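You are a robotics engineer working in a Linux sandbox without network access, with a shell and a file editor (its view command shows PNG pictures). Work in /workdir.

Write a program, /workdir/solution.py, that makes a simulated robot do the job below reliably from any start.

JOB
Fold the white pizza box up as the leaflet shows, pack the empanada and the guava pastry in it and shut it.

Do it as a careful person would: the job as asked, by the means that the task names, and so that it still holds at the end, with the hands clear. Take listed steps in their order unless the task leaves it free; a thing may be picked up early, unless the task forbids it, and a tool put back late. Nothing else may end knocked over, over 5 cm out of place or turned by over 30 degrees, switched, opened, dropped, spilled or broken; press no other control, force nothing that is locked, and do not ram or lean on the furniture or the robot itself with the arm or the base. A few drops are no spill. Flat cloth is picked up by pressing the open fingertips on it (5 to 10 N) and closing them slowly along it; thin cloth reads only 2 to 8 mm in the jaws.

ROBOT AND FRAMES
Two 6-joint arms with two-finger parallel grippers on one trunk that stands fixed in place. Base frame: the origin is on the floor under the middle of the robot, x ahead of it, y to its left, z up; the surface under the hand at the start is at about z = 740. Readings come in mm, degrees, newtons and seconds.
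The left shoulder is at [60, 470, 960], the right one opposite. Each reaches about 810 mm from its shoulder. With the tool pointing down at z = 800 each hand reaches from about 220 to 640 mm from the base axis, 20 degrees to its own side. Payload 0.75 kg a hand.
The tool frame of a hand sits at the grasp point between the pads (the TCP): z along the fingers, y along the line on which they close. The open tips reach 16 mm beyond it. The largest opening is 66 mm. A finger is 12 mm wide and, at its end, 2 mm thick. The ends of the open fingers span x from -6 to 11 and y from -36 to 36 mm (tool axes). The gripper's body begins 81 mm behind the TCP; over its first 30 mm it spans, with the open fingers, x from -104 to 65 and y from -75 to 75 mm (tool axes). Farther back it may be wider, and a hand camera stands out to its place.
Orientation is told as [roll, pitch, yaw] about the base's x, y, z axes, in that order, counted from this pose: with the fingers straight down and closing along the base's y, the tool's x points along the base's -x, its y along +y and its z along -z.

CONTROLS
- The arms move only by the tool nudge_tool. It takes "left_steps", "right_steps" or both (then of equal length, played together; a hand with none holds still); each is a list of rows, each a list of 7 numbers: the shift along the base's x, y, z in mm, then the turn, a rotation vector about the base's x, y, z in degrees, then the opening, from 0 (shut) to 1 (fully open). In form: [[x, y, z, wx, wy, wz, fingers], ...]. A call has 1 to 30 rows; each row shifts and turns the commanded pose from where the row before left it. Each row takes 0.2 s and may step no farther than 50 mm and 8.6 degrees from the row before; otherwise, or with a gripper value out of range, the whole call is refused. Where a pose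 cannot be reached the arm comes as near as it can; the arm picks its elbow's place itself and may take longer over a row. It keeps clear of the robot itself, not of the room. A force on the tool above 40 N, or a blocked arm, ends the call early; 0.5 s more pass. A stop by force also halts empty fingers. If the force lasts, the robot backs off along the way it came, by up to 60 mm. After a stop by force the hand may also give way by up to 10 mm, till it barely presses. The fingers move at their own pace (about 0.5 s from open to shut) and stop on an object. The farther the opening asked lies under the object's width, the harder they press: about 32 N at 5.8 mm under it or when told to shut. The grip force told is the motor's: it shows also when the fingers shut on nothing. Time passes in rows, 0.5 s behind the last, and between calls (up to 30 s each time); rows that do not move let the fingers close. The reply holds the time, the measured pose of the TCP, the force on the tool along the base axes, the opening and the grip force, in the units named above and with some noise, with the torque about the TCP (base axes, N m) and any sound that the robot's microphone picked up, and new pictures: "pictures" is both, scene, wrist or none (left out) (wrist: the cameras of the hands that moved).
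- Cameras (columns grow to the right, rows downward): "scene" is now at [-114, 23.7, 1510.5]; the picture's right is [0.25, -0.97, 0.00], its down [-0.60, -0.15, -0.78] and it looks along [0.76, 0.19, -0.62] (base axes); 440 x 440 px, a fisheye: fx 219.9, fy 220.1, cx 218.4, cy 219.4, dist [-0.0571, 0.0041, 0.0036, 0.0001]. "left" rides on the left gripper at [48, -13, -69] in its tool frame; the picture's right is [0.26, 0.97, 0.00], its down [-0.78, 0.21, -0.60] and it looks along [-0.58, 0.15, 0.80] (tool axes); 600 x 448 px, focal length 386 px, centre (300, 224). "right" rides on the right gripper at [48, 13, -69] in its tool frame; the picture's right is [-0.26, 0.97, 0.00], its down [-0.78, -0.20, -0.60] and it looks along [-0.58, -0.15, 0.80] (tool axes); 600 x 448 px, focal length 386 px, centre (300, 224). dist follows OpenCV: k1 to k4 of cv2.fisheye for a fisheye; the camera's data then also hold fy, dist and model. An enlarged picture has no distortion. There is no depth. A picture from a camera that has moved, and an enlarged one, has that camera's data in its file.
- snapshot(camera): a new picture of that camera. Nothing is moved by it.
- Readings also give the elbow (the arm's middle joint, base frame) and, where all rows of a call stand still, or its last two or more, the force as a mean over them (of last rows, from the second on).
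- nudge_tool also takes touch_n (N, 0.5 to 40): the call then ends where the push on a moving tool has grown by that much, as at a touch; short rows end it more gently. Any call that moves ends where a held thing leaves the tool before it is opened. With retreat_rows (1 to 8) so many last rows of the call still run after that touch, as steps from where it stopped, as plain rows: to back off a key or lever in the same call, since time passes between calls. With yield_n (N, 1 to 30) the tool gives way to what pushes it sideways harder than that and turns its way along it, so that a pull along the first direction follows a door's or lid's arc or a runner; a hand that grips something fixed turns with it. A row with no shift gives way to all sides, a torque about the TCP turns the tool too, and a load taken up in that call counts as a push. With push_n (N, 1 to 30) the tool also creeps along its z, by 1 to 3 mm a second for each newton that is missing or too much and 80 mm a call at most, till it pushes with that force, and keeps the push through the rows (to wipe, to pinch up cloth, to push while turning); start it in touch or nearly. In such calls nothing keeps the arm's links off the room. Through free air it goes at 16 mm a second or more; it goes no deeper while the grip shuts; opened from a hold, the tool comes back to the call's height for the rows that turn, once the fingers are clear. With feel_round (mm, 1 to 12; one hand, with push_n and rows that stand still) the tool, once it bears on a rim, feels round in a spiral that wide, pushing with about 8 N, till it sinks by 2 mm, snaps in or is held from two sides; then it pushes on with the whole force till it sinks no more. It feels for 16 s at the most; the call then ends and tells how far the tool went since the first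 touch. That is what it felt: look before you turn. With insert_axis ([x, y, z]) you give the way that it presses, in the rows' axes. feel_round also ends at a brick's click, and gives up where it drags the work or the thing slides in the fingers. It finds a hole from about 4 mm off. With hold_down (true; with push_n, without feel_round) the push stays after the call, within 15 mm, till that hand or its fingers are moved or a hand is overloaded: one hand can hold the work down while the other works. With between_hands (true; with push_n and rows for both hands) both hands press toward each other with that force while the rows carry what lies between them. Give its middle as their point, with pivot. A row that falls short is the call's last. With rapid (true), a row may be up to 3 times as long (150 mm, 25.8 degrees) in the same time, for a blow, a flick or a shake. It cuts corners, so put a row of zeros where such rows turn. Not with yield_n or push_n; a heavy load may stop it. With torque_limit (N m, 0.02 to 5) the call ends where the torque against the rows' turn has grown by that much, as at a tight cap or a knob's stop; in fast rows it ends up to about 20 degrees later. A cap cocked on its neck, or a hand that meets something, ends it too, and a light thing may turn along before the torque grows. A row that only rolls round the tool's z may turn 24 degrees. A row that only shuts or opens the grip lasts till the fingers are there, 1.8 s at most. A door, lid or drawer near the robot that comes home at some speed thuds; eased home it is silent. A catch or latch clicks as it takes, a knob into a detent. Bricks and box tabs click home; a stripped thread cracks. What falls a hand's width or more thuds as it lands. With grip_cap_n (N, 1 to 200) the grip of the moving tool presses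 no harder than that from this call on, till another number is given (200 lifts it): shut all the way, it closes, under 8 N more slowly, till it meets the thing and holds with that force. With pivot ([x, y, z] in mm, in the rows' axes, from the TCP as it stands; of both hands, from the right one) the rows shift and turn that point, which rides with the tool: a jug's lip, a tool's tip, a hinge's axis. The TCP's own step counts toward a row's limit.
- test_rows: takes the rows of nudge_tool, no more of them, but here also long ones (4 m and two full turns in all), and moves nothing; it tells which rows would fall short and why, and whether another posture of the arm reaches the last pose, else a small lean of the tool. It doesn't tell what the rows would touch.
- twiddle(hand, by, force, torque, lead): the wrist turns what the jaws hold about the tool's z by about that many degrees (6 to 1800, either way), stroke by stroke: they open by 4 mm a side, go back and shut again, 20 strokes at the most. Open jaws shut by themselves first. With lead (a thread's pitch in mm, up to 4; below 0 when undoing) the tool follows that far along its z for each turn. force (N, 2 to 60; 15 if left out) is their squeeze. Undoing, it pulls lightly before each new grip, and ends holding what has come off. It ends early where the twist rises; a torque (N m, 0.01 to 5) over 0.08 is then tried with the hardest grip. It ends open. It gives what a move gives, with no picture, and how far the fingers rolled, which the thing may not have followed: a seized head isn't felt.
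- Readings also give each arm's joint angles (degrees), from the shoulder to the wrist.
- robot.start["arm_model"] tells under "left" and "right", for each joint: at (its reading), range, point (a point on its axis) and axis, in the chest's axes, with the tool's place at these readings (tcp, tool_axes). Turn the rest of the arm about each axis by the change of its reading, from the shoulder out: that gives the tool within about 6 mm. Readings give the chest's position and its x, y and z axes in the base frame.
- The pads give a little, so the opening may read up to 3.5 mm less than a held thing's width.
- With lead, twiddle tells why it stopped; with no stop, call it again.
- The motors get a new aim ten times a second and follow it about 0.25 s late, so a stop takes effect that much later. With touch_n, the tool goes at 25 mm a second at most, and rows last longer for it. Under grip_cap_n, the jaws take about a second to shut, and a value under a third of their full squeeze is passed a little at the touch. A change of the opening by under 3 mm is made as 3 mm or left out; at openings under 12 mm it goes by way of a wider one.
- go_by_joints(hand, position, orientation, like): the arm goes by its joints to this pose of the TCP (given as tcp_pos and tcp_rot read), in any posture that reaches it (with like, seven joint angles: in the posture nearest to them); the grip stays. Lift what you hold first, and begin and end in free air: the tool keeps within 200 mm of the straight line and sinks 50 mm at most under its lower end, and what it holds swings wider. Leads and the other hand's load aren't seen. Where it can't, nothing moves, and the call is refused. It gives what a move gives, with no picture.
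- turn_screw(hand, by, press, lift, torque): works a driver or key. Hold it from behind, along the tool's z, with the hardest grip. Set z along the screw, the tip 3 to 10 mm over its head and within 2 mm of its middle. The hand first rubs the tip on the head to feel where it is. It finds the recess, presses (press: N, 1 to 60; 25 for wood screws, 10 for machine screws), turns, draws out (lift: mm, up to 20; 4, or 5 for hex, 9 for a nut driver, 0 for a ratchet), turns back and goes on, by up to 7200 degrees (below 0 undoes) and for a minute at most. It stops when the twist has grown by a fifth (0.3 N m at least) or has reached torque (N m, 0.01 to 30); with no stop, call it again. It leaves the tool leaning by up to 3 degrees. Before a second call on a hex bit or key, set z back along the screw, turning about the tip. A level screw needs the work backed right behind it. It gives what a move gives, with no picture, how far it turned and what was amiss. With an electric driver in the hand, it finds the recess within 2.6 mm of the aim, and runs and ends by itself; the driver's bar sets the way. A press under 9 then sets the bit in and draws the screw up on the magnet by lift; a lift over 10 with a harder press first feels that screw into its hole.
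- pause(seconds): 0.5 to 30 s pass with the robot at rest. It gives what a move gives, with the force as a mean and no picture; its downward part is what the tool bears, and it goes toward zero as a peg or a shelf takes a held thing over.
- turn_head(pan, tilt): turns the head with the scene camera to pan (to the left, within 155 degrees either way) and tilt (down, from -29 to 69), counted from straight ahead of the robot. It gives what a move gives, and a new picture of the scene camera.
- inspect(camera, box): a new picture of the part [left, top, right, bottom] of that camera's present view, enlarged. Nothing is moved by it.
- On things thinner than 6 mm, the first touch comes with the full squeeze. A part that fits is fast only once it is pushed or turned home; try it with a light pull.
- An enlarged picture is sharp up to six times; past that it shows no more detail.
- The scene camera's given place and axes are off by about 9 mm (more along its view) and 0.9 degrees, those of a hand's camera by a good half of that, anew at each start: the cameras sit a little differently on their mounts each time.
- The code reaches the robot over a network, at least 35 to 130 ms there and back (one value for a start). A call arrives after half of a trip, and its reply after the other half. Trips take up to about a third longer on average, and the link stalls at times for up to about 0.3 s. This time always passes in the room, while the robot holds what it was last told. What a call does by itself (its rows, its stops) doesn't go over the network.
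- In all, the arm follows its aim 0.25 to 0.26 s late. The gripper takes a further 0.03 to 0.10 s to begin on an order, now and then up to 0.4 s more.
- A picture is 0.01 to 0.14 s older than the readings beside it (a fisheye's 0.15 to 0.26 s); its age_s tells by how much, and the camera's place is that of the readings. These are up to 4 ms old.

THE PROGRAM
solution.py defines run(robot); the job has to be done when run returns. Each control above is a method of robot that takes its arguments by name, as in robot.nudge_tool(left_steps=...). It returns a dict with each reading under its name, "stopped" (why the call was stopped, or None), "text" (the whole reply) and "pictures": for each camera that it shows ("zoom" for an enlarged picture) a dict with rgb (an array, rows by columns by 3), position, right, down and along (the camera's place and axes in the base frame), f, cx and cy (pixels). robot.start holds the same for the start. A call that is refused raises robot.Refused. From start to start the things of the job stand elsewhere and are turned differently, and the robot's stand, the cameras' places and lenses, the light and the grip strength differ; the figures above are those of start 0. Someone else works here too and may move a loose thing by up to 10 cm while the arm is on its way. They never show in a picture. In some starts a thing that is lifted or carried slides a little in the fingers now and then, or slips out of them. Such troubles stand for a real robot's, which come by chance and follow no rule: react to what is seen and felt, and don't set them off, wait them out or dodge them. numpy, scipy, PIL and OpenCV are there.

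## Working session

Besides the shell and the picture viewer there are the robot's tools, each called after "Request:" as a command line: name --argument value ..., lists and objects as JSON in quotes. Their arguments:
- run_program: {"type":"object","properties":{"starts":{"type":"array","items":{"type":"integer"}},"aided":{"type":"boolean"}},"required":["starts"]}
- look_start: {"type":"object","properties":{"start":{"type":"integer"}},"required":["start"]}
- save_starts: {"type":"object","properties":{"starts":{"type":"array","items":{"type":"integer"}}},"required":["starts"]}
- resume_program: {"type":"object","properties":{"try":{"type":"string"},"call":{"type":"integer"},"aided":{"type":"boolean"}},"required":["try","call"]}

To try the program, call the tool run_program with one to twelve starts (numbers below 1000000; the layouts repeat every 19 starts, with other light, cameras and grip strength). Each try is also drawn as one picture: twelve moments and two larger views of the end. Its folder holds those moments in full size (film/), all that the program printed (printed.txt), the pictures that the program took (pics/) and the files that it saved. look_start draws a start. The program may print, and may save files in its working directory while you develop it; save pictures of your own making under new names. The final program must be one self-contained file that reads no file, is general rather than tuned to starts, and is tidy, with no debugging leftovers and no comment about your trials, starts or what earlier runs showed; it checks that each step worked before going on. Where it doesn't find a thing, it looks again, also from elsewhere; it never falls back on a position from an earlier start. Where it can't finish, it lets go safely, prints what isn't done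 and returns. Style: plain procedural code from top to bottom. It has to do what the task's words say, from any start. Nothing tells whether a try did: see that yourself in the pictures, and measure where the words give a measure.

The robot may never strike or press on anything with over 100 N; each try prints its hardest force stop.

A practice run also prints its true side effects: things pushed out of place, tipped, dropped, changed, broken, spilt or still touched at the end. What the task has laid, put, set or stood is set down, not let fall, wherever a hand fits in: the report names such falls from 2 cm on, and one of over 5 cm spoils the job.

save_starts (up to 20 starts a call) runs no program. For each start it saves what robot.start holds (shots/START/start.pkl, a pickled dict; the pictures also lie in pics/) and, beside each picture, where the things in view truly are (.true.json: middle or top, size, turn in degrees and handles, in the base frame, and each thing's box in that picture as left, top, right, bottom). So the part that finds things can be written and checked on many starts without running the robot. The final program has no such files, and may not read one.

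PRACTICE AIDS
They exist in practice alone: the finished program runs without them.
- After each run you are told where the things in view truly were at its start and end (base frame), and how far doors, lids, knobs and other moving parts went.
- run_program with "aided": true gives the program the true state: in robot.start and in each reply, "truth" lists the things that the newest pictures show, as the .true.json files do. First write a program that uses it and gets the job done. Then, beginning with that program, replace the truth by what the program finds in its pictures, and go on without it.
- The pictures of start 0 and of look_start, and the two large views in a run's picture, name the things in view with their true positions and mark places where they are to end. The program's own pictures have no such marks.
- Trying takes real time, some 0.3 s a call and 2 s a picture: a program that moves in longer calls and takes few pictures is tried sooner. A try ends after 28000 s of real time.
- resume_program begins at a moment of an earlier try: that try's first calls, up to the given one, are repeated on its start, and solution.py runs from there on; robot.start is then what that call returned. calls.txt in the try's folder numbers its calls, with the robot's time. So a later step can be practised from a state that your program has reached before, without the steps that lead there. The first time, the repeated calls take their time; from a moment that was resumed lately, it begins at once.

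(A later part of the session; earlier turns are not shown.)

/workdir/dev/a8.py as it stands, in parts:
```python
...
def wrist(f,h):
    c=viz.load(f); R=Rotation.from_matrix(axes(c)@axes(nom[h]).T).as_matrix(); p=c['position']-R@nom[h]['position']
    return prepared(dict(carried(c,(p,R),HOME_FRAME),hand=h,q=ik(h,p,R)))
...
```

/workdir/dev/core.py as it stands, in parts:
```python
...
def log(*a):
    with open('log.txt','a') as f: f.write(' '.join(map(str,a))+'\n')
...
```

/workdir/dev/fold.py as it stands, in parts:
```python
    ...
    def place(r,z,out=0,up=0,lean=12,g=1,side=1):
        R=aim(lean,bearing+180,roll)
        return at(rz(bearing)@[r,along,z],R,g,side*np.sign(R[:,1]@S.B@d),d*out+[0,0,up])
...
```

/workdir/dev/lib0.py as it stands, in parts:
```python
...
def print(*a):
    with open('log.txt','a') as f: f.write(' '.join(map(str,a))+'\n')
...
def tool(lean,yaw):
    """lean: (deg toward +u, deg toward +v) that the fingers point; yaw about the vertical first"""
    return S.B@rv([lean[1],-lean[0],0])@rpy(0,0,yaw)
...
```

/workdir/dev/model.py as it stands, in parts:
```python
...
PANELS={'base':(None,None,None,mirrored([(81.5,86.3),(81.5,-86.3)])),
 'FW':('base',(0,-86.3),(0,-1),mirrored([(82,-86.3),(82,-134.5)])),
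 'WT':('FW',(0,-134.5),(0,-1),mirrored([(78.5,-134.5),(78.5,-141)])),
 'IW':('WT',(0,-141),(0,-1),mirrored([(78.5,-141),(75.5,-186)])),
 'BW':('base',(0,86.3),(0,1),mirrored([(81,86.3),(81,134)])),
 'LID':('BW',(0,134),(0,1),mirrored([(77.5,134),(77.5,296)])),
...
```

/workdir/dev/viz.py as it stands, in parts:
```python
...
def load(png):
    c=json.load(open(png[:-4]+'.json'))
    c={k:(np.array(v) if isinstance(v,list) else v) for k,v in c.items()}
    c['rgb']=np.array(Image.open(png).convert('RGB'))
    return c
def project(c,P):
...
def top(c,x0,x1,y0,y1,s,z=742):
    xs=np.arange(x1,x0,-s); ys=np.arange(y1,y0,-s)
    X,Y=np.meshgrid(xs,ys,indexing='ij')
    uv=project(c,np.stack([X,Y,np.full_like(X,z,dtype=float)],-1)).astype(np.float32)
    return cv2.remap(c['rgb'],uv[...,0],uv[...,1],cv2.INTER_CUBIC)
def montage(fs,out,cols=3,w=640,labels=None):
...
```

View /workdir/pics/m.png

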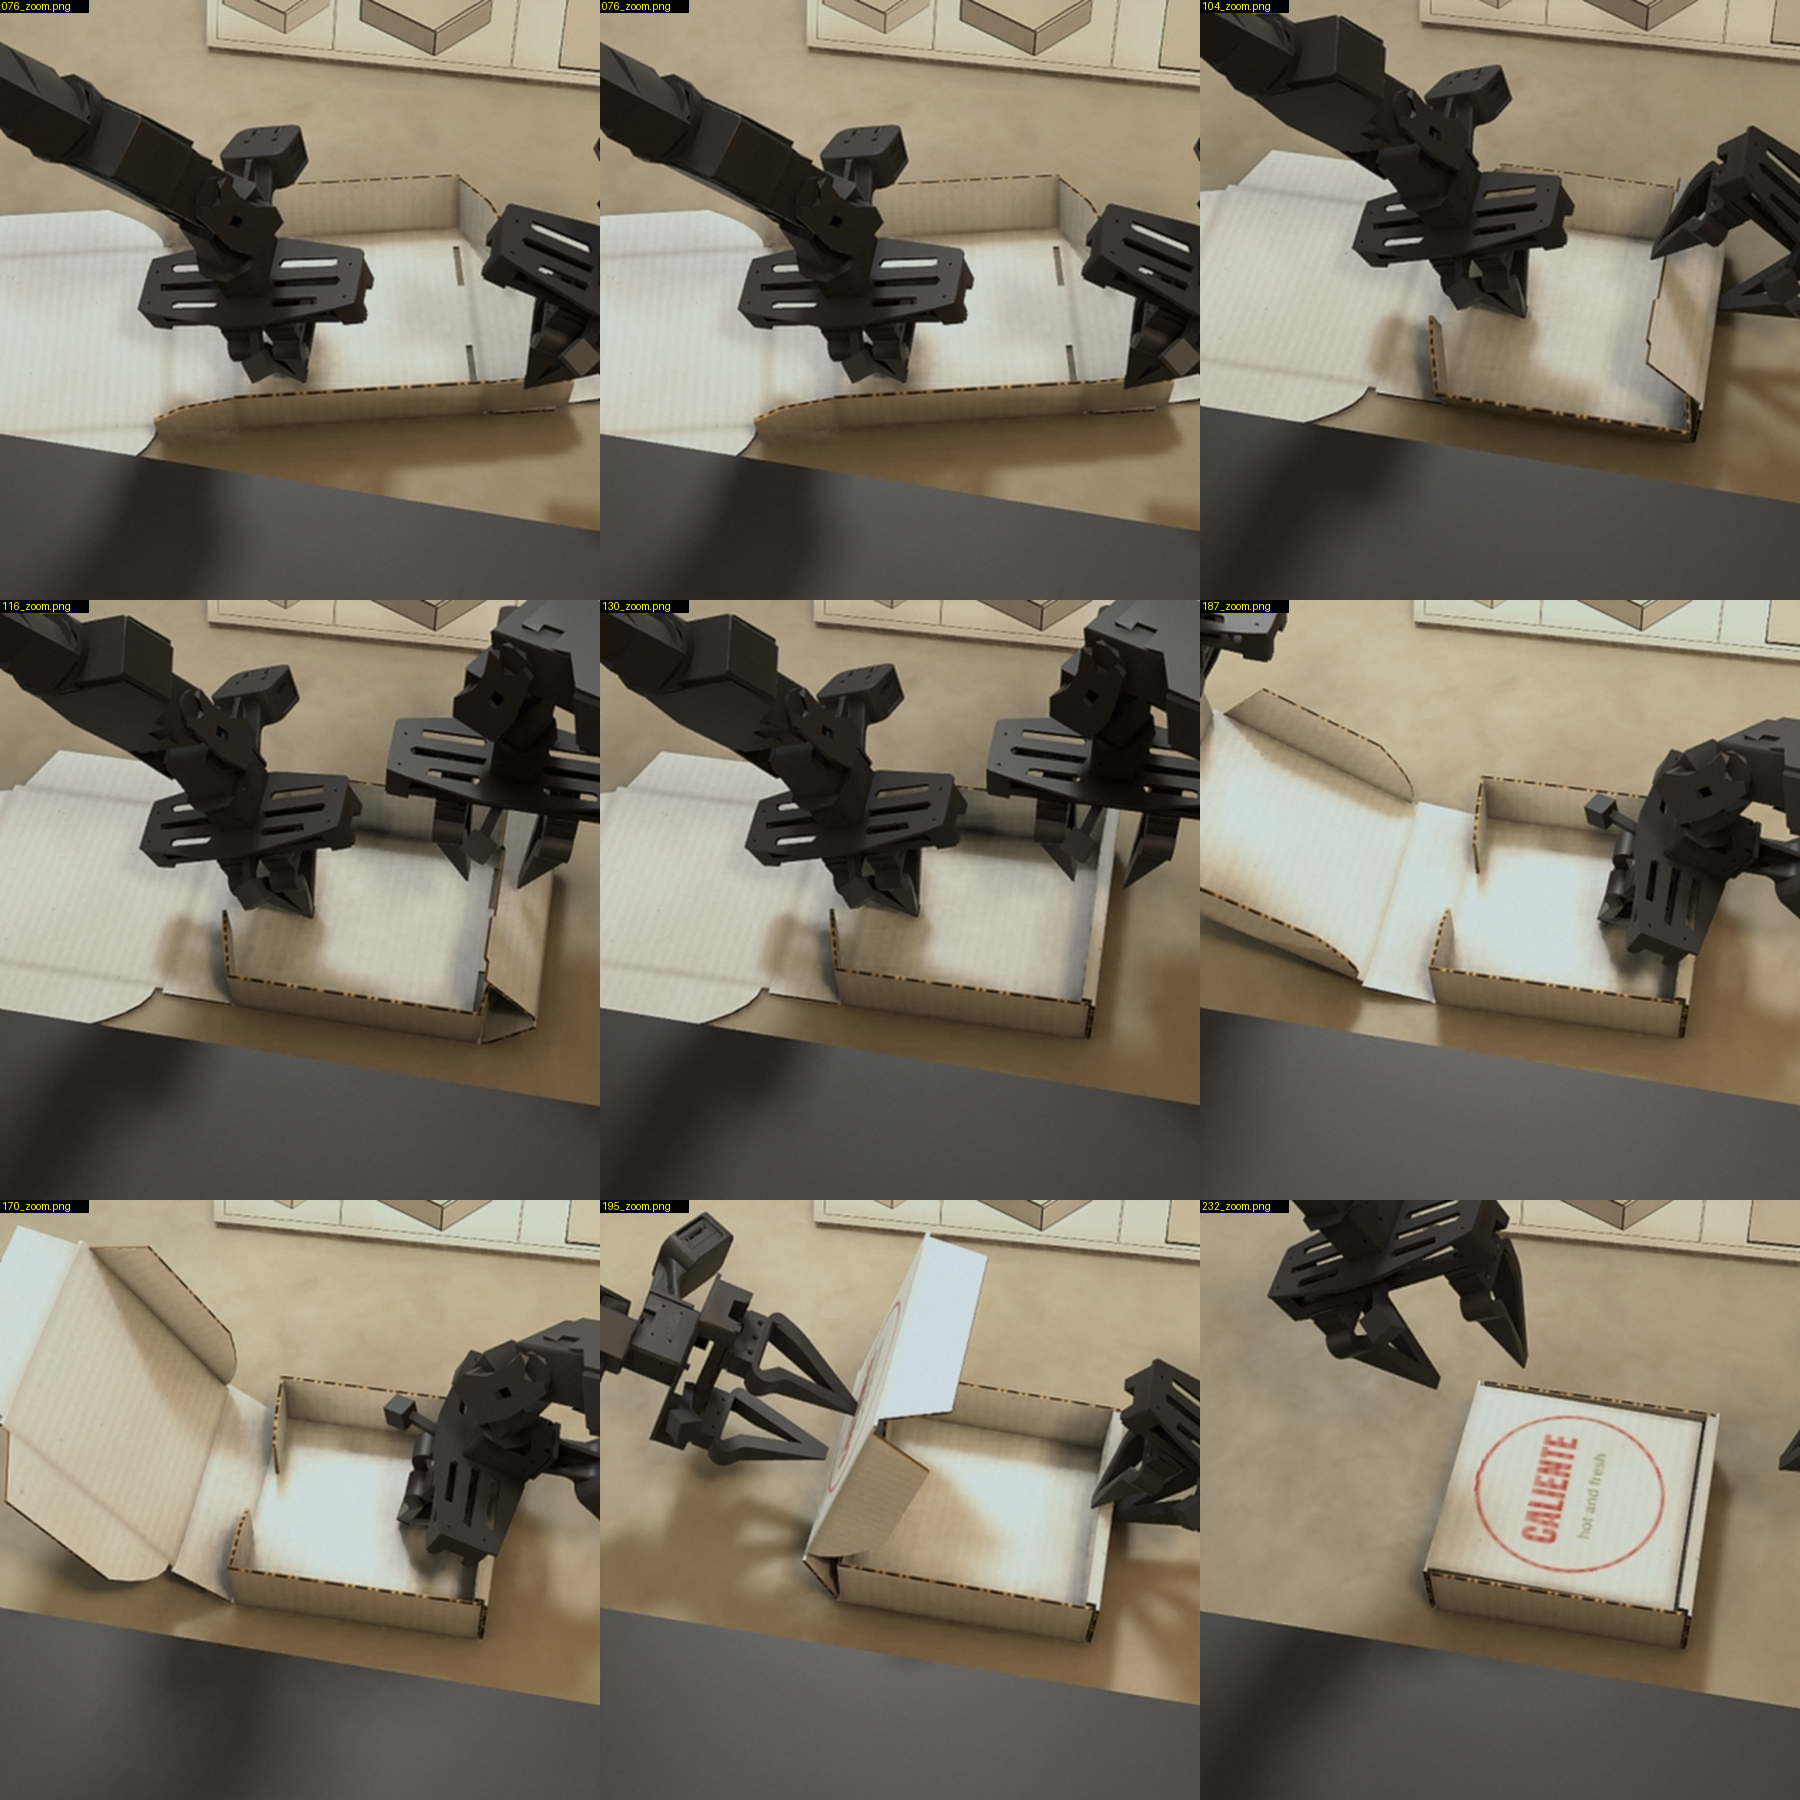

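```bash
cd /workdir; python3 - <<'E'
import sys,glob,json
sys.path.insert(0,'dev')
from viz import *
fs=[];lab=[]
for s in range(19):
    c=load(f'shots/{s}/pics/000_right.png'); T={t['name']:t for t in json.load(open(f'shots/{s}/pics/000_right.true.json'))['things']}
    if 'empanada' in T and 'guava pastry' in T and 'small baking sheet' in T:
        x,y,_=T['small baking sheet']['centre']
        fs.append(top(c,x-130,x+130,y-130,y+130,.65,755)); lab.append(f"{s} e{T['empanada']['yaw']}")
print(lab)
montage(fs[:12],'pics/m.png',4,400,lab)
E
grep -h -E "^(left|right) \[|rms|blank|mount" runs/037_start*/log.txt | cut -c1-120; python3 -c "import black" ; python3 -c "import autopep8"; python3 -c "import yapf"; python3 --version
```

```text
['0 e-78.0', '1 e-86.0', '2 e-71.0', '3 e102.0', '4 e-65.0', '5 e101.0', '6 e-63.0', '8 e108.0', '9 e-84.0', '10 e102.0', '11 e-84.0', '12 e-77.0', '13 e-72.0', '14 e-108.0', '15 e-171.0', '16 e7.0', '17 e84.0']
blank [488.  72.  -9.] 255.78768920898438 1.0
left mount [ 4.1  1.5 -5.3  0.1  0.4 -0.1] 1.0
right mount [ 2.9  1.2 -4.2  0.1  0.1  0.3] 1.0
left [ 3.3  1.1 -1.1 -7.2  1.2  4.5] [ 4.4  1.4 -5.1  0.   0.2 -0.1]
right [ 1.9  1.2 -1.6 -4.5  1.6  3. ] [ 2.8  1.1 -4.3  0.   0.2  0.2]
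rms 0.5311830914249138 [481.   73.   -9.7] [-8.4  3.7 -0.8 -0.4 -0.2  0.2]
left [ 3.4  0.4  0.1 -7.2  0.4  4.6] [ 4.4  2.1 -5.2  0.5  0.2 -0. ]
right [ 1.9  1.1 -1.5 -4.7  1.9  2.8] [ 3.5  0.6 -4.  -0.4 -0.3  0.2]
rms 0.7186343226305602 [477.5  72.3  -9.5] [-11.1   2.7   0.1  -0.5  -0.1   0.3]
left mount [ 4.2  1.4 -5.2  0.   0.4 -0. ] 1.0
right mount [ 2.9  1.2 -4.2  0.1  0.1  0.3] 1.0
left [ 3.2  0.1  0.6 -6.8 -0.1  4.3] [ 3.4  2.2 -5.7  0.6  0.8 -0. ]
right [ 2.   0.9 -1.1 -4.7  1.6  2.9] [ 3.2  0.7 -4.1 -0.3 -0.2  0.2]
rms 0.7496446005723728 [477.   72.8  -9.5] [-11.5   2.9   0.2  -0.4  -0.1   0.3]
blank [476. 162. -12.] 184.76571655273438 1.0
left mount [-3.9 -5.7 -9.2  0.2 -0.  -0.1] 0.9861111111111112
right mount [ 5.   2.9 -1.8 -0.1  0.  -0.2] 1.0
left [ 0. -0.  0. -0. -0. -0.] [-0.  0. -0.  0. -0.  0.]
right [-1.5 -0.9  1.3  4.4 -2.4 -1.6] [ 5.3  3.  -1.6 -0.1 -0.1 -0.2]
rms 0.42950086279998295 [505.3 166.9 -13.2] [ 1.   0.2  5.5 -0.2 -1.1  0. ]
left [ 0. -0.  0. -0. -0. -0.] [-0. -0. -0.  0. -0.  0.]
right [-1.3 -1.1  1.6  4.2 -2.6 -0.9] [ 5.5  2.8 -1.5 -0.2 -0.3 -0.2]
rms 0.4313113162856266 [505.3 166.7 -13.7] [ 0.5  1.7  4.6 -0.1 -1.1 -0.3]
left mount [-3.9 -5.7 -9.2  0.2 -0.  -0.1] 1.0
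right mount [ 5.   2.8 -1.8 -0.1  0.  -0.3] 1.0
left [ 0.  0. -0. -0.  0.  0.] [ 0. -0.  0. -0. -0. -0.]
right [-1.4 -0.8  1.1  4.1 -2.1 -1.1] [ 5.6  2.7 -1.5 -0.2 -0.4 -0.2]
rms 0.44034730549612777 [505.6 167.1 -13.4] [ 1.1  1.   5.  -0.1 -1.2 -0.1]
blank [293.  48.  36.] 133.9365234375 0.9080118694362018
left mount [ 4.1  0.6  1.3 -0.1  0.1 -0.2] 0.9722222222222222
right mount [-1.1 -0.5 -3.9 -0.2 -0.3  0. ] 1.0
left [ 0.1  0.1 -0.3  0.4 -1.7 -3.4] [ 4.4  0.7  1.4 -0.1 -0.  -0.2]
right [ 0.2 -0.1  0.4  0.7 -2.6  1.3] [-1.5 -0.4 -4.1 -0.2 -0.1  0. ]
rms 0.4878529359345657 [296.5  44.2  34.8] [-0.3 -1.7  4.2 -0.2 -0.1  0.1]
left [ 0.   0.4 -0.5  0.6 -1.6 -3.4] [ 4.5  0.7  1.5 -0.1 -0.1 -0.2]
right [ 0.2 -0.3  0.4  0.5 -2.1  1.3] [-1.  -0.7 -3.9 -0.3 -0.4  0. ]
rms 0.47916117036810685 [296.5  42.5  34.8] [-0.3 -2.3  4.2 -0.3 -0.1  0.1]
left mount [ 4.1  0.6  1.2 -0.1  0.2 -0.3] 1.0
right mount [-1.2 -0.6 -3.9 -0.3 -0.2  0. ] 1.0
left [ 0.4  0.3 -0.3  0.1 -1.9 -2.8] [ 4.6  0.8  1.5  0.  -0.2 -0.2]
right [ 0.1  0.1 -0.2  0.5 -1.7  1.2] [-0.9 -0.9 -3.8 -0.4 -0.5  0. ]
rms 0.4858256253748484 [297.3  43.6  34.9] [ 0.2 -1.9  4.  -0.3 -0.1  0.2]
blank [296. 165.  42.] 152.25169372558594 0.8141361256544503
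left mount [-5.6 -2.2  2.7  0.2 -0.5 -0.4] 0.8333333333333334
right mount [ 2.   3.   4.4 -0.3 -0.  -0. ] 1.0
left [-1.2  0.8 -0.6  2.9  2.7 -0.5] [-6.4 -2.1  2.3  0.2  0.1 -0.3]
right [-1.5 -1.2  1.5  5.  -1.5  1.5] [ 2.2  3.1  4.5 -0.2 -0.1 -0. ]
rms 0.5739120994515357 [303.4 176.2  44.3] [ 8.8  5.  -6.6 -0.  -0.4  1. ]
left [-1.9  0.3 -0.1  3.   3.2 -1.4] [-5.6 -2.4  2.7 -0.  -0.5 -0.3]
right [-0.8 -1.1  1.1  5.1 -1.   2.4] [ 2.4  3.3  4.7 -0.  -0.2 -0. ]
rms 0.6072305058151647 [299.3 177.5  44.1] [ 6.5  5.1 -6.   0.1 -0.3  1. ]
left mount [-7.8  1.6  9.2 -0.2 -0.1  0.7] 0.7222222222222222
right mount [ 2.   3.   4.4 -0.3 -0.  -0.1] 1.0
left [-2.4  0.5 -1.2  2.5  4.1 -1.4] [-6.7  1.8  9.6  0.  -0.9  0.5]
right [-1.6 -1.   0.9  5.2 -0.8  2. ] [ 2.6  3.5  4.9  0.1 -0.4 -0. ]
rms 0.6685212767920073 [306.1 175.1  43.9] [10.2  5.  -6.9  0.  -0.4  0.7]
Python 3.13.15Traceback (most recent call last):
  File "<string>", line 1, in <module>
    import black
ModuleNotFoundError: No module named 'black'
Traceback (most recent call last):
  File "<string>", line 1, in <module>
    import autopep8
ModuleNotFoundError: No module named 'autopep8'
Traceback (most recent call last):
  File "<string>", line 1, in <module>
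    import yapf
ModuleNotFoundError: No module named 'yapf'
```

View /workdir/pics/m.png

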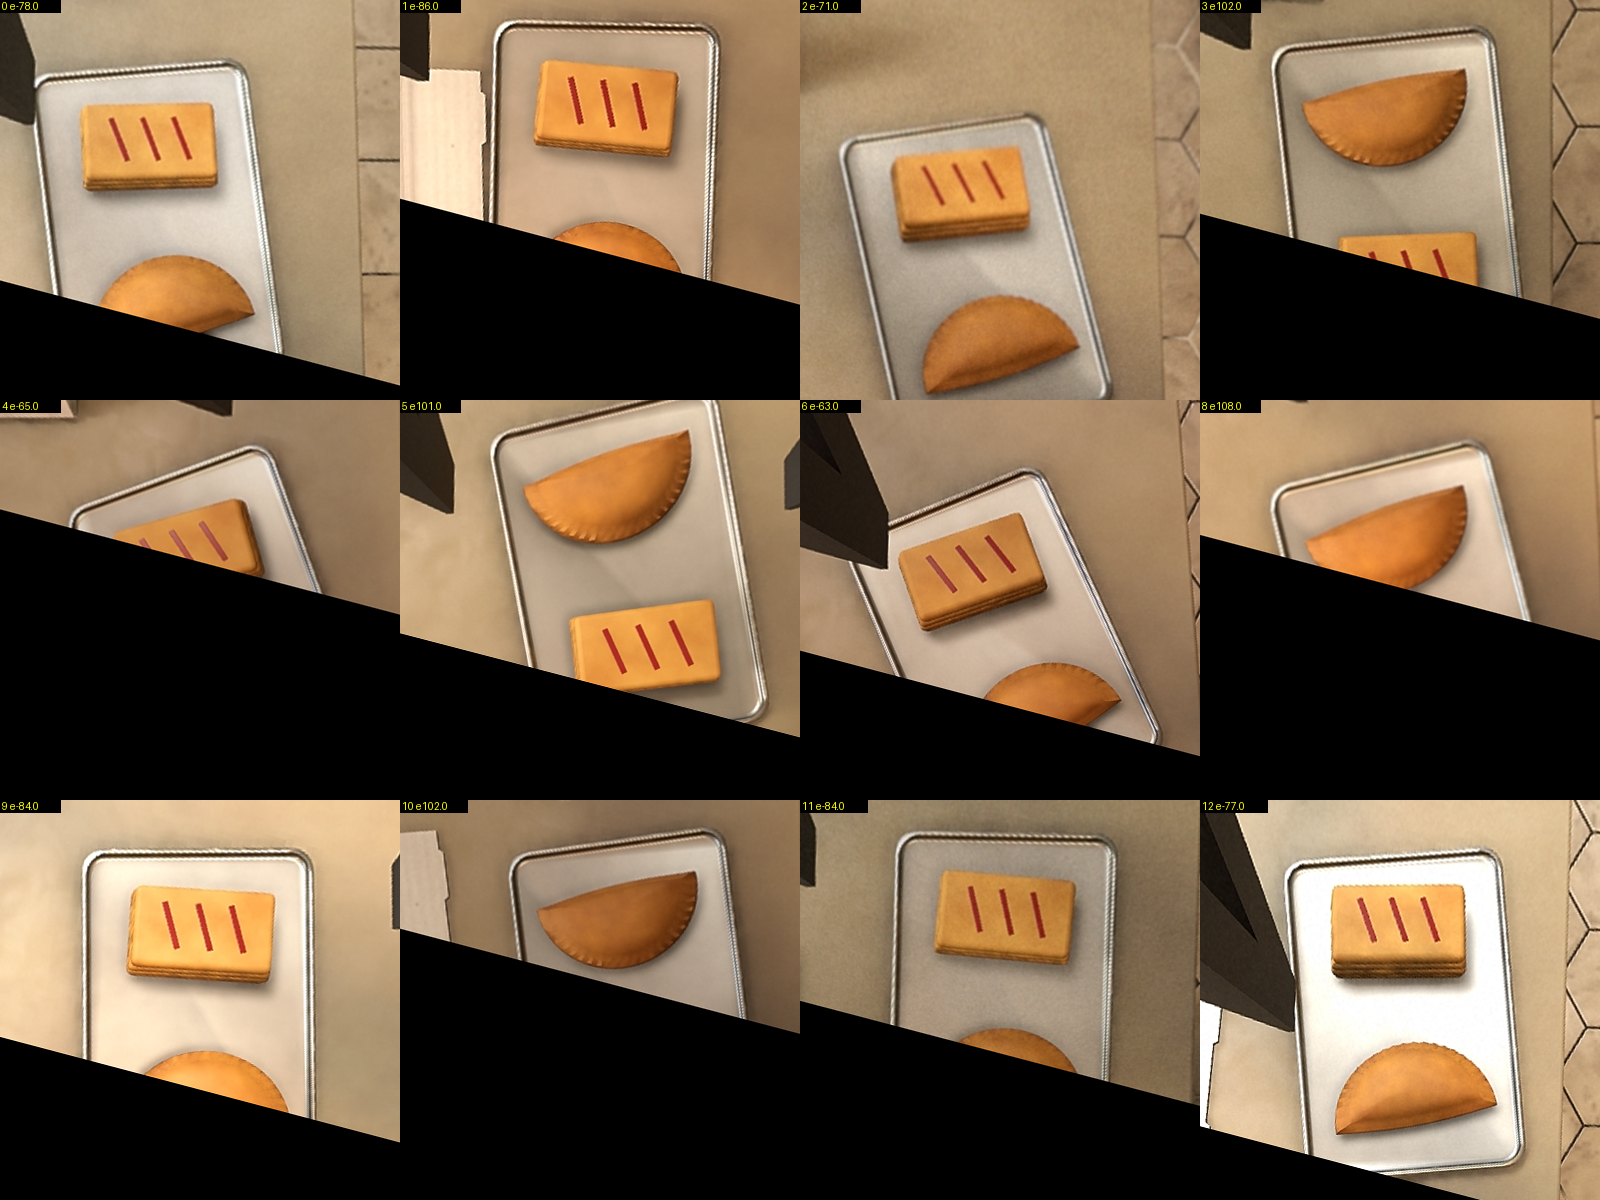

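```bash
mkdir -p /workdir/src && cd /workdir/src && cat > a_base.py <<'E'
"""Folds a pizza box from its flat blank, packs an empanada and a guava pastry in it and shuts it.

Lengths are in mm, angles in degrees, forces in N. Places on the box are (u, v, z): from the middle of its
floor, u runs away from the robot, v toward the lid and z up from the table.
"""
from collections import namedtuple
from types import SimpleNamespace
import cv2
import numpy as np
from scipy.ndimage import map_coordinates
from scipy.optimize import least_squares
from scipy.spatial.transform import Rotation
'# What the program has learnt so far: the arms, the cameras, the place of the box and its folds.'
S=SimpleNamespace()
class Hitch(Exception):
    """A move was stopped, or something is not as the step needs it."""
'## Geometry and the arms'
TABLE=740.
CARD=2.9
SIDE={'left':-1.,'right':1.}
DOWN=np.diag([-1.,1,-1])
NONE=np.zeros(3)
JOINT_STIFFNESS=np.array([170,210,450,75,190,17])*1e3
def turn(vector): return Rotation.from_rotvec(np.array(vector,float),degrees=True).as_matrix()
def turn_vector(matrix): return Rotation.from_matrix(matrix).as_rotvec(degrees=True)
def cos_sin(angle): return np.cos(np.radians(angle)),np.sin(np.radians(angle))
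def rx(angle):
    c,s=cos_sin(angle); return np.array([[1,0,0],[0,c,-s],[0,s,c]])
def ry(angle):
    c,s=cos_sin(angle); return np.array([[c,0,s],[0,1,0],[-s,0,c]])
def rz(angle):
    c,s=cos_sin(angle); return np.array([[c,-s,0],[s,c,0],[0,0,1]])
def bearing(x,y): return np.degrees(np.arctan2(y,x))
def shoulder(hand): return np.array([60,-470*SIDE[hand],960])
def chain(hand,q):
    """The points and axes of the six joints at the angles q, and the tool's place and axes."""
    s=SIDE[hand]; root=shoulder(hand)
    waist=rz(s*q[0]); upper=waist@ry(q[1]); elbow=root+upper@[60,0,300]
    fore=upper@ry(q[2]); wrist=elbow+300*fore[:,2]
    rolled=fore@rz(s*q[3]); tool=rolled@ry(q[4])@rz(s*q[5])
    axes=[s*waist[:,2],waist[:,1],waist[:,1],s*fore[:,2],rolled[:,1],s*tool[:,2]]
    return [root,root,elbow,wrist,wrist,wrist],axes,wrist+200*tool[:,2],tool
def forward(hand,q): return chain(hand,q)[2:]
def jacobian(hand,q):
    points,axes,p,_=chain(hand,q)
    return np.vstack([np.cross(axes,p-np.array(points)).T,np.transpose(axes)])
def inverse(hand,p,R):
    """The joint angles for a pose of the tool, elbow up."""
    s=SIDE[hand]; wrist=p-200*R[:,2]-shoulder(hand)
    span=min(np.linalg.norm(wrist),605.9); upper=np.hypot(60,300); crook=bearing(300,60)
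    q1=bearing(*wrist[:2])
    q2=bearing(wrist[2],np.hypot(*wrist[:2]))-np.degrees(np.arccos((upper**2+span**2-300**2)/(2*upper*span)))-crook
    q3=180+crook-np.degrees(np.arccos((upper**2+300**2-span**2)/(600*upper)))
    M=(rz(q1)@ry(q2+q3)).T@R
    return np.array([s*q1,q2,q3,s*bearing(M[0,2],M[1,2]),np.degrees(np.arccos(np.clip(M[2,2],-1,1))),s*bearing(-M[2,0],M[2,1])])
def reach(hand,p,R):
    """How far the wrist is from the shoulder; the arm is stretched out at 606."""
    return np.linalg.norm(p-200*R[:,2]-shoulder(hand))
def trail(hand,q,heading):
    """By how much each joint stays behind its command, from weight and from friction against its heading."""
    lever=jacobian(hand,q)[2]
    sag=lever*[0,.00165,.0012,.002,.002,0]-[0,.5,0,0,0,0]
    return sag+(abs(lever)*[0,.0011,0,0,0,0]+[.18,.63,.42,.25,.3,.22])*heading
'## Moving'
'# A pose of the TCP, the opening, the force to press with, and the point of the tool that goes straight there.'
Goal=namedtuple('Goal','p R grip push point')
def read_pose(reply,hand):
    angles=Rotation.from_euler('xyz',reply[hand+'_tcp_rot'],degrees=True)
    return np.array(reply[hand+'_tcp_pos'],float),angles.as_matrix()@DOWN
def call(name,**arguments):
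    """Uses a control of the robot and notes its readings."""
    try: reply=getattr(S.robot,name)(**arguments)
    except S.robot.Refused as refusal: raise Hitch(f'{name} was refused: {refusal}')
    if 'left_tcp_pos' in reply:
        S.reply=reply
        for hand,arm in S.arm.items(): arm.q=inverse(hand,*read_pose(reply,hand))
    return reply
def wait(seconds): call('pause',seconds=seconds)
def true_pose(hand): return forward(hand,S.arm[hand].q+S.arm[hand].offset)
def free(p,R,grip=1.): return Goal(np.array(p,float),R,grip,NONE,NONE)
def stay(hand):
    """Makes the pose that the arm has now its goal."""
    arm=S.arm[hand]; p,R=true_pose(hand)
    arm.command=forward(hand,arm.q+trail(hand,arm.q,0)); arm.goal=arm.goal._replace(p=p,R=R,push=NONE)
def begin(robot):
    S.robot,S.reply,S.arm=robot,robot.start,{}
    S.head=np.zeros(6); S.fold=dict.fromkeys(PANELS,0.); S.packed={}
    for hand in SIDE:
        pose=read_pose(robot.start,hand)
        S.arm[hand]=SimpleNamespace(q=inverse(hand,*pose),offset=np.zeros(6),mount=np.zeros(6),heading=np.zeros(6),command=pose,goal=free(*pose))
def jump(hand,p,R):
    """Goes by the joints through free air; after it the commanded pose is known exactly."""
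    arm=S.arm[hand]; q=inverse(hand,np.array(p,float),R)-arm.offset; command=forward(hand,q)
    angles=Rotation.from_matrix(command[1]@DOWN).as_euler('xyz',degrees=True)
    call('go_by_joints',hand=hand,position=command[0].tolist(),orientation=angles.tolist(),like=np.insert(q,2,0).tolist())
    arm.command,arm.goal=command,free(p,R,arm.goal.grip)
def in_steps(ways,step,swing,least):
    """Cuts the hands' ways into equally many goals, at most `step` mm and `swing` degrees apart."""
    fine={hand:[S.arm[hand].goal] for hand in ways}
    for i in range(max(map(len,ways.values()))):
        legs={hand:(fine[hand][-1],way[min(i,len(way)-1)]) for hand,way in ways.items()}
        lengths=[max(np.linalg.norm(b.p-a.p+(b.R-a.R)@b.point)/step,np.linalg.norm(turn_vector(b.R@a.R.T))/swing) for a,b in legs.values()]
        count=max(least,int(np.ceil(max(lengths)-1e-6)))
        for hand,(a,b) in legs.items():
            for f in np.arange(1,count+1)/count:
                R=turn(f*turn_vector(b.R@a.R.T))@a.R
                p=(a.p+a.R@b.point)*(1-f)+(b.p+b.R@b.point)*f-R@b.point
                fine[hand].append(b._replace(p=p,R=R,push=a.push*(1-f)+b.push*f))
    return {hand:goals[1:] for hand,goals in fine.items()}
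def rows_for(hand,goals):
    """The rows that take a soft arm through the goals: they lead it by its offsets, its trail and its load."""
    arm=S.arm[hand]; rows=[]
    def strained(goal): return inverse(hand,goal.p+.2*goal.push,goal.R)
    before=strained(arm.goal) if arm.goal.push.any() else arm.q+arm.offset
    for goal in goals:
        q=inverse(hand,goal.p,goal.R); pressing=goal.push.any()
        load=np.degrees(jacobian(hand,q).T@np.r_[goal.push,np.cross(goal.R@goal.point,goal.push)]/JOINT_STIFFNESS)
        if pressing and np.linalg.norm(goal.p-arm.goal.p)<.01: arm.heading=np.clip(load/.3,-1,1)
        else: arm.heading=np.clip(arm.heading*(1 if pressing else .6)+(strained(goal)-before)/.12,-1,1)
        before,arm.goal=strained(goal),goal
        p,R=forward(hand,q+load-arm.offset+trail(hand,before,arm.heading))
        shift,twist=p-arm.command[0],turn_vector(R@arm.command[1].T)
        share=1/max(1,np.linalg.norm(shift)/49.5,np.linalg.norm(twist)/8.5)
        rows.append([*(shift*share).tolist(),*(twist*share).tolist(),float(goal.grip)])
        arm.command=(arm.command[0]+shift*share,turn(twist*share)@arm.command[1])
    return rows
def go(left=None,right=None,step=25,swing=6,least=1,rest=0,**options):
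    """Moves one hand or both to a goal, or through a list of goals, and then rests for some rows."""
    ways={hand:way if isinstance(way,list) else [way] for hand,way in(('left',left),('right',right)) if way}
    rows={hand:rows_for(hand,goals) for hand,goals in in_steps(ways,step,swing,least).items()}
    for steps in rows.values(): steps+=[[0,0,0,0,0,0,steps[-1][6]]]*rest
    for i in range(0,max(map(len,rows.values())),30):
        reply=call('nudge_tool',**{hand+'_steps':steps[i:i+30] for hand,steps in rows.items()},**options)
        if reply['stopped'] or 'now the measured' in reply['text'] or 'out of reach' in reply['text']:
            for hand in rows: stay(hand)
            raise Hitch(reply['stopped'] or 'a pose was out of reach')
    return reply
def hurry(**ways):
    """A move through free air."""
    return go(step=40,swing=7.8,**ways)
'## Goals on the box'
def set_box(place):
    """Notes where the box is: x, y and yaw."""
    S.box=np.array(place,float); S.axes=rz(S.box[2])
def placed(place,points): return np.asarray(points,float)@rz(place[2]).T+[place[0],place[1],TABLE]
def on_box(*point): return placed(S.box,point)
def upright(lean,toward,roll):
    """Tool axes: turned by `roll` about the vertical, then the fingers leant toward a bearing."""
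    return turn(rz(toward)@[0,-lean,0])@rz(roll)@DOWN
def aim(lean,toward,roll=0): return S.axes@upright(lean,toward,roll)
def tilted(u,v): return aim(np.hypot(u,v),bearing(u,v))
def at(point,R,grip=0,finger=0,push=NONE,depth=0):
    """The goal that has a fingertip (-1 or 1; 0 is between them), or what lies `depth` behind it, at a point."""
    tip=np.array([3.4,finger*33*grip,16.-depth])
    return Goal(on_box(*point)-R@tip,R,grip,S.axes@push,tip)
def tip(hand):
    """Where on the box the fingertip of the last goal has got to."""
    p,R=true_pose(hand); return S.axes.T@(p+R@S.arm[hand].goal.point-on_box(0,0,0))
def raised(hand,height):
    """The hand's goal, lifted until both fingertips are at least so high over the table."""
    goal=S.arm[hand].goal; low=min((goal.p+goal.R@[3.4,k*33*goal.grip,16])[2] for k in(-1,1))
    return goal._replace(p=goal.p+[0,0,max(0,TABLE+height-low)],push=NONE)
def aside(hand,height=75):
    """The way up to a height and out of the head camera's view."""
    up=raised(hand,height); wrist=np.array([340,440,TABLE+max(390,height+216)] if hand=='left' else [330,-370,1110])
    return [up,up._replace(p=wrist+200*up.R[:,2])]
E
cat > b_food.py <<'E'
'## Finding the food'
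def food_points(name):
    """Points whose hull is the piece: x is its length, and the empanada's round side faces y."""
    if name=='pastry':
        return np.array([(i*x,j*y,z) for i in(-1,1) for j in(-1,1) for x,y in((45,23),(42,26)) for z in(1,21.5)])
    c,s=cos_sin(np.arange(0,181,10))
    return np.vstack([np.c_[r*c,y+(r if r<55 else 56)*s,0*c+z] for r,y,z in((55,-28,1),(55,-28,5),(42,-25,13),(26,-21,19.5))])
FOOD={name:food_points(name) for name in('pastry','empanada')}
AROUND=np.array(cos_sin(np.arange(0,360,7.5)))
def on_level(camera,pixel,height):
    """The point at a height over the table that a pixel shows."""
    ray=camera['along']+((pixel[0]-camera['cx'])*camera['right']+(pixel[1]-camera['cy'])*camera['down'])/camera['f']
    return camera['position']+ray*(TABLE+height-camera['position'][2])/ray[2]
def warmth(camera):
    """How much more orange than most of the picture each pixel is."""
    red,green,blue=np.log(cv2.GaussianBlur(camera['rgb'].astype(np.float32),(0,0),1)+12).transpose(2,0,1)
    warm=2*red-green-blue; lit=red>np.percentile(red,90)-.9
    return np.where(lit,warm-np.median(warm[lit]),0)
def orange_patches(camera):
    """The pixels of each orange patch that is big enough for a piece of food."""
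    warm=warmth(camera); seen=[]
    for level in(1.,.8,.65,.5,.38):
        count,labels=cv2.connectedComponents(cv2.morphologyEx((warm>level).astype(np.uint8),cv2.MORPH_OPEN,np.ones((5,5))))
        for label in range(1,count):
            pixels=np.argwhere(labels==label)[:,::-1]; middle=on_level(camera,pixels.mean(0),15)
            area=len(pixels)*((middle-camera['position'])@camera['along']/camera['f'])**2
            if 1800<area<9000: seen.append((pixels,middle))
    return seen
def fit_food(camera,name,pixels,middle,floor):
    """The place (x, y, yaw) at which the piece's outline covers the patch best, and the mean misfit in mm."""
    extent=(cv2.convexHull(pixels.astype(np.int32))[:,0]@AROUND).max(0)+.5
    scale=(middle-camera['position'])@camera['along']/camera['f']
    def misfits(place): return ((project(camera,placed(place,FOOD[name]+[0,0,floor]))@AROUND).max(0)-extent)*scale
    first=min(([*middle[:2],yaw] for yaw in range(0,360,15)),key=lambda place:misfits(place).std())
    fit=least_squares(misfits,first,loss='soft_l1',max_nfev=20)
    return fit.x,abs(fit.fun).mean()
def find_food(camera,floor=4):
    """The pieces that a picture shows, each with its place."""
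    best={}
    for pixels,middle in orange_patches(camera):
        if not(190<middle[0]<720 and abs(middle[1])<480): continue
        fits={name:fit_food(camera,name,pixels,middle,floor) for name in FOOD}
        name=min(fits,key=lambda k:fits[k][1])
        if fits[name][1]<best.get(name,(0,3.))[1]: best[name]=fits[name]
    return best
E
cat > t_food.py <<'E'
import sys,json,glob
sys.path.insert(0,'/workdir/dev')
from viz import load,project
exec(open('a_base.py').read()); exec(open('b_food.py').read())
np.set_printoptions(precision=1,suppress=True)
for s in range(19):
    c=load(f'../shots/{s}/pics/000_right.png'); T={t['name'].split()[-1]:t for t in json.load(open(f'../shots/{s}/pics/000_right.true.json'))['things']}
    c['position']=c['position'].astype(float)
    print(s,{k:(p-[*T[k]['centre'][:2],0]-[0,0,T[k]['yaw']%360],round(e,1)) for k,(p,e) in find_food(c).items() if k in T},{k:T[k]['box'] for k in FOOD if k in T})
E
python3 t_food.py | sed 's/array//g; s/np.float64//g'
```

```text
0 {} {'pastry': [301, 85, 397, 156], 'empanada': [251, 0, 365, 58]}
1 {'pastry': (([   8.6,   -1.7, -180.7]), (1.6))} {'pastry': [245, 72, 346, 143], 'empanada': [204, 0, 311, 29]}
2 {} {'pastry': [281, 139, 374, 207], 'empanada': [223, 36, 329, 125]}
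3 {'empanada': (([1.6, 0.1, 0.4]), (1.3))} {'pastry': [217, 0, 333, 44], 'empanada': [270, 73, 377, 151]}Traceback (most recent call last):
  File "/workdir/src/t_food.py", line 9, in <module>
    print(s,{k:(p-[*T[k]['centre'][:2],0]-[0,0,T[k]['yaw']%360],round(e,1)) for k,(p,e) in find_food(c).items() if k in T},{k:T[k]['box'] for k in FOOD if k in T})
                                                                                                                              ~~~~^^^^^^^
KeyError: 'box'
```

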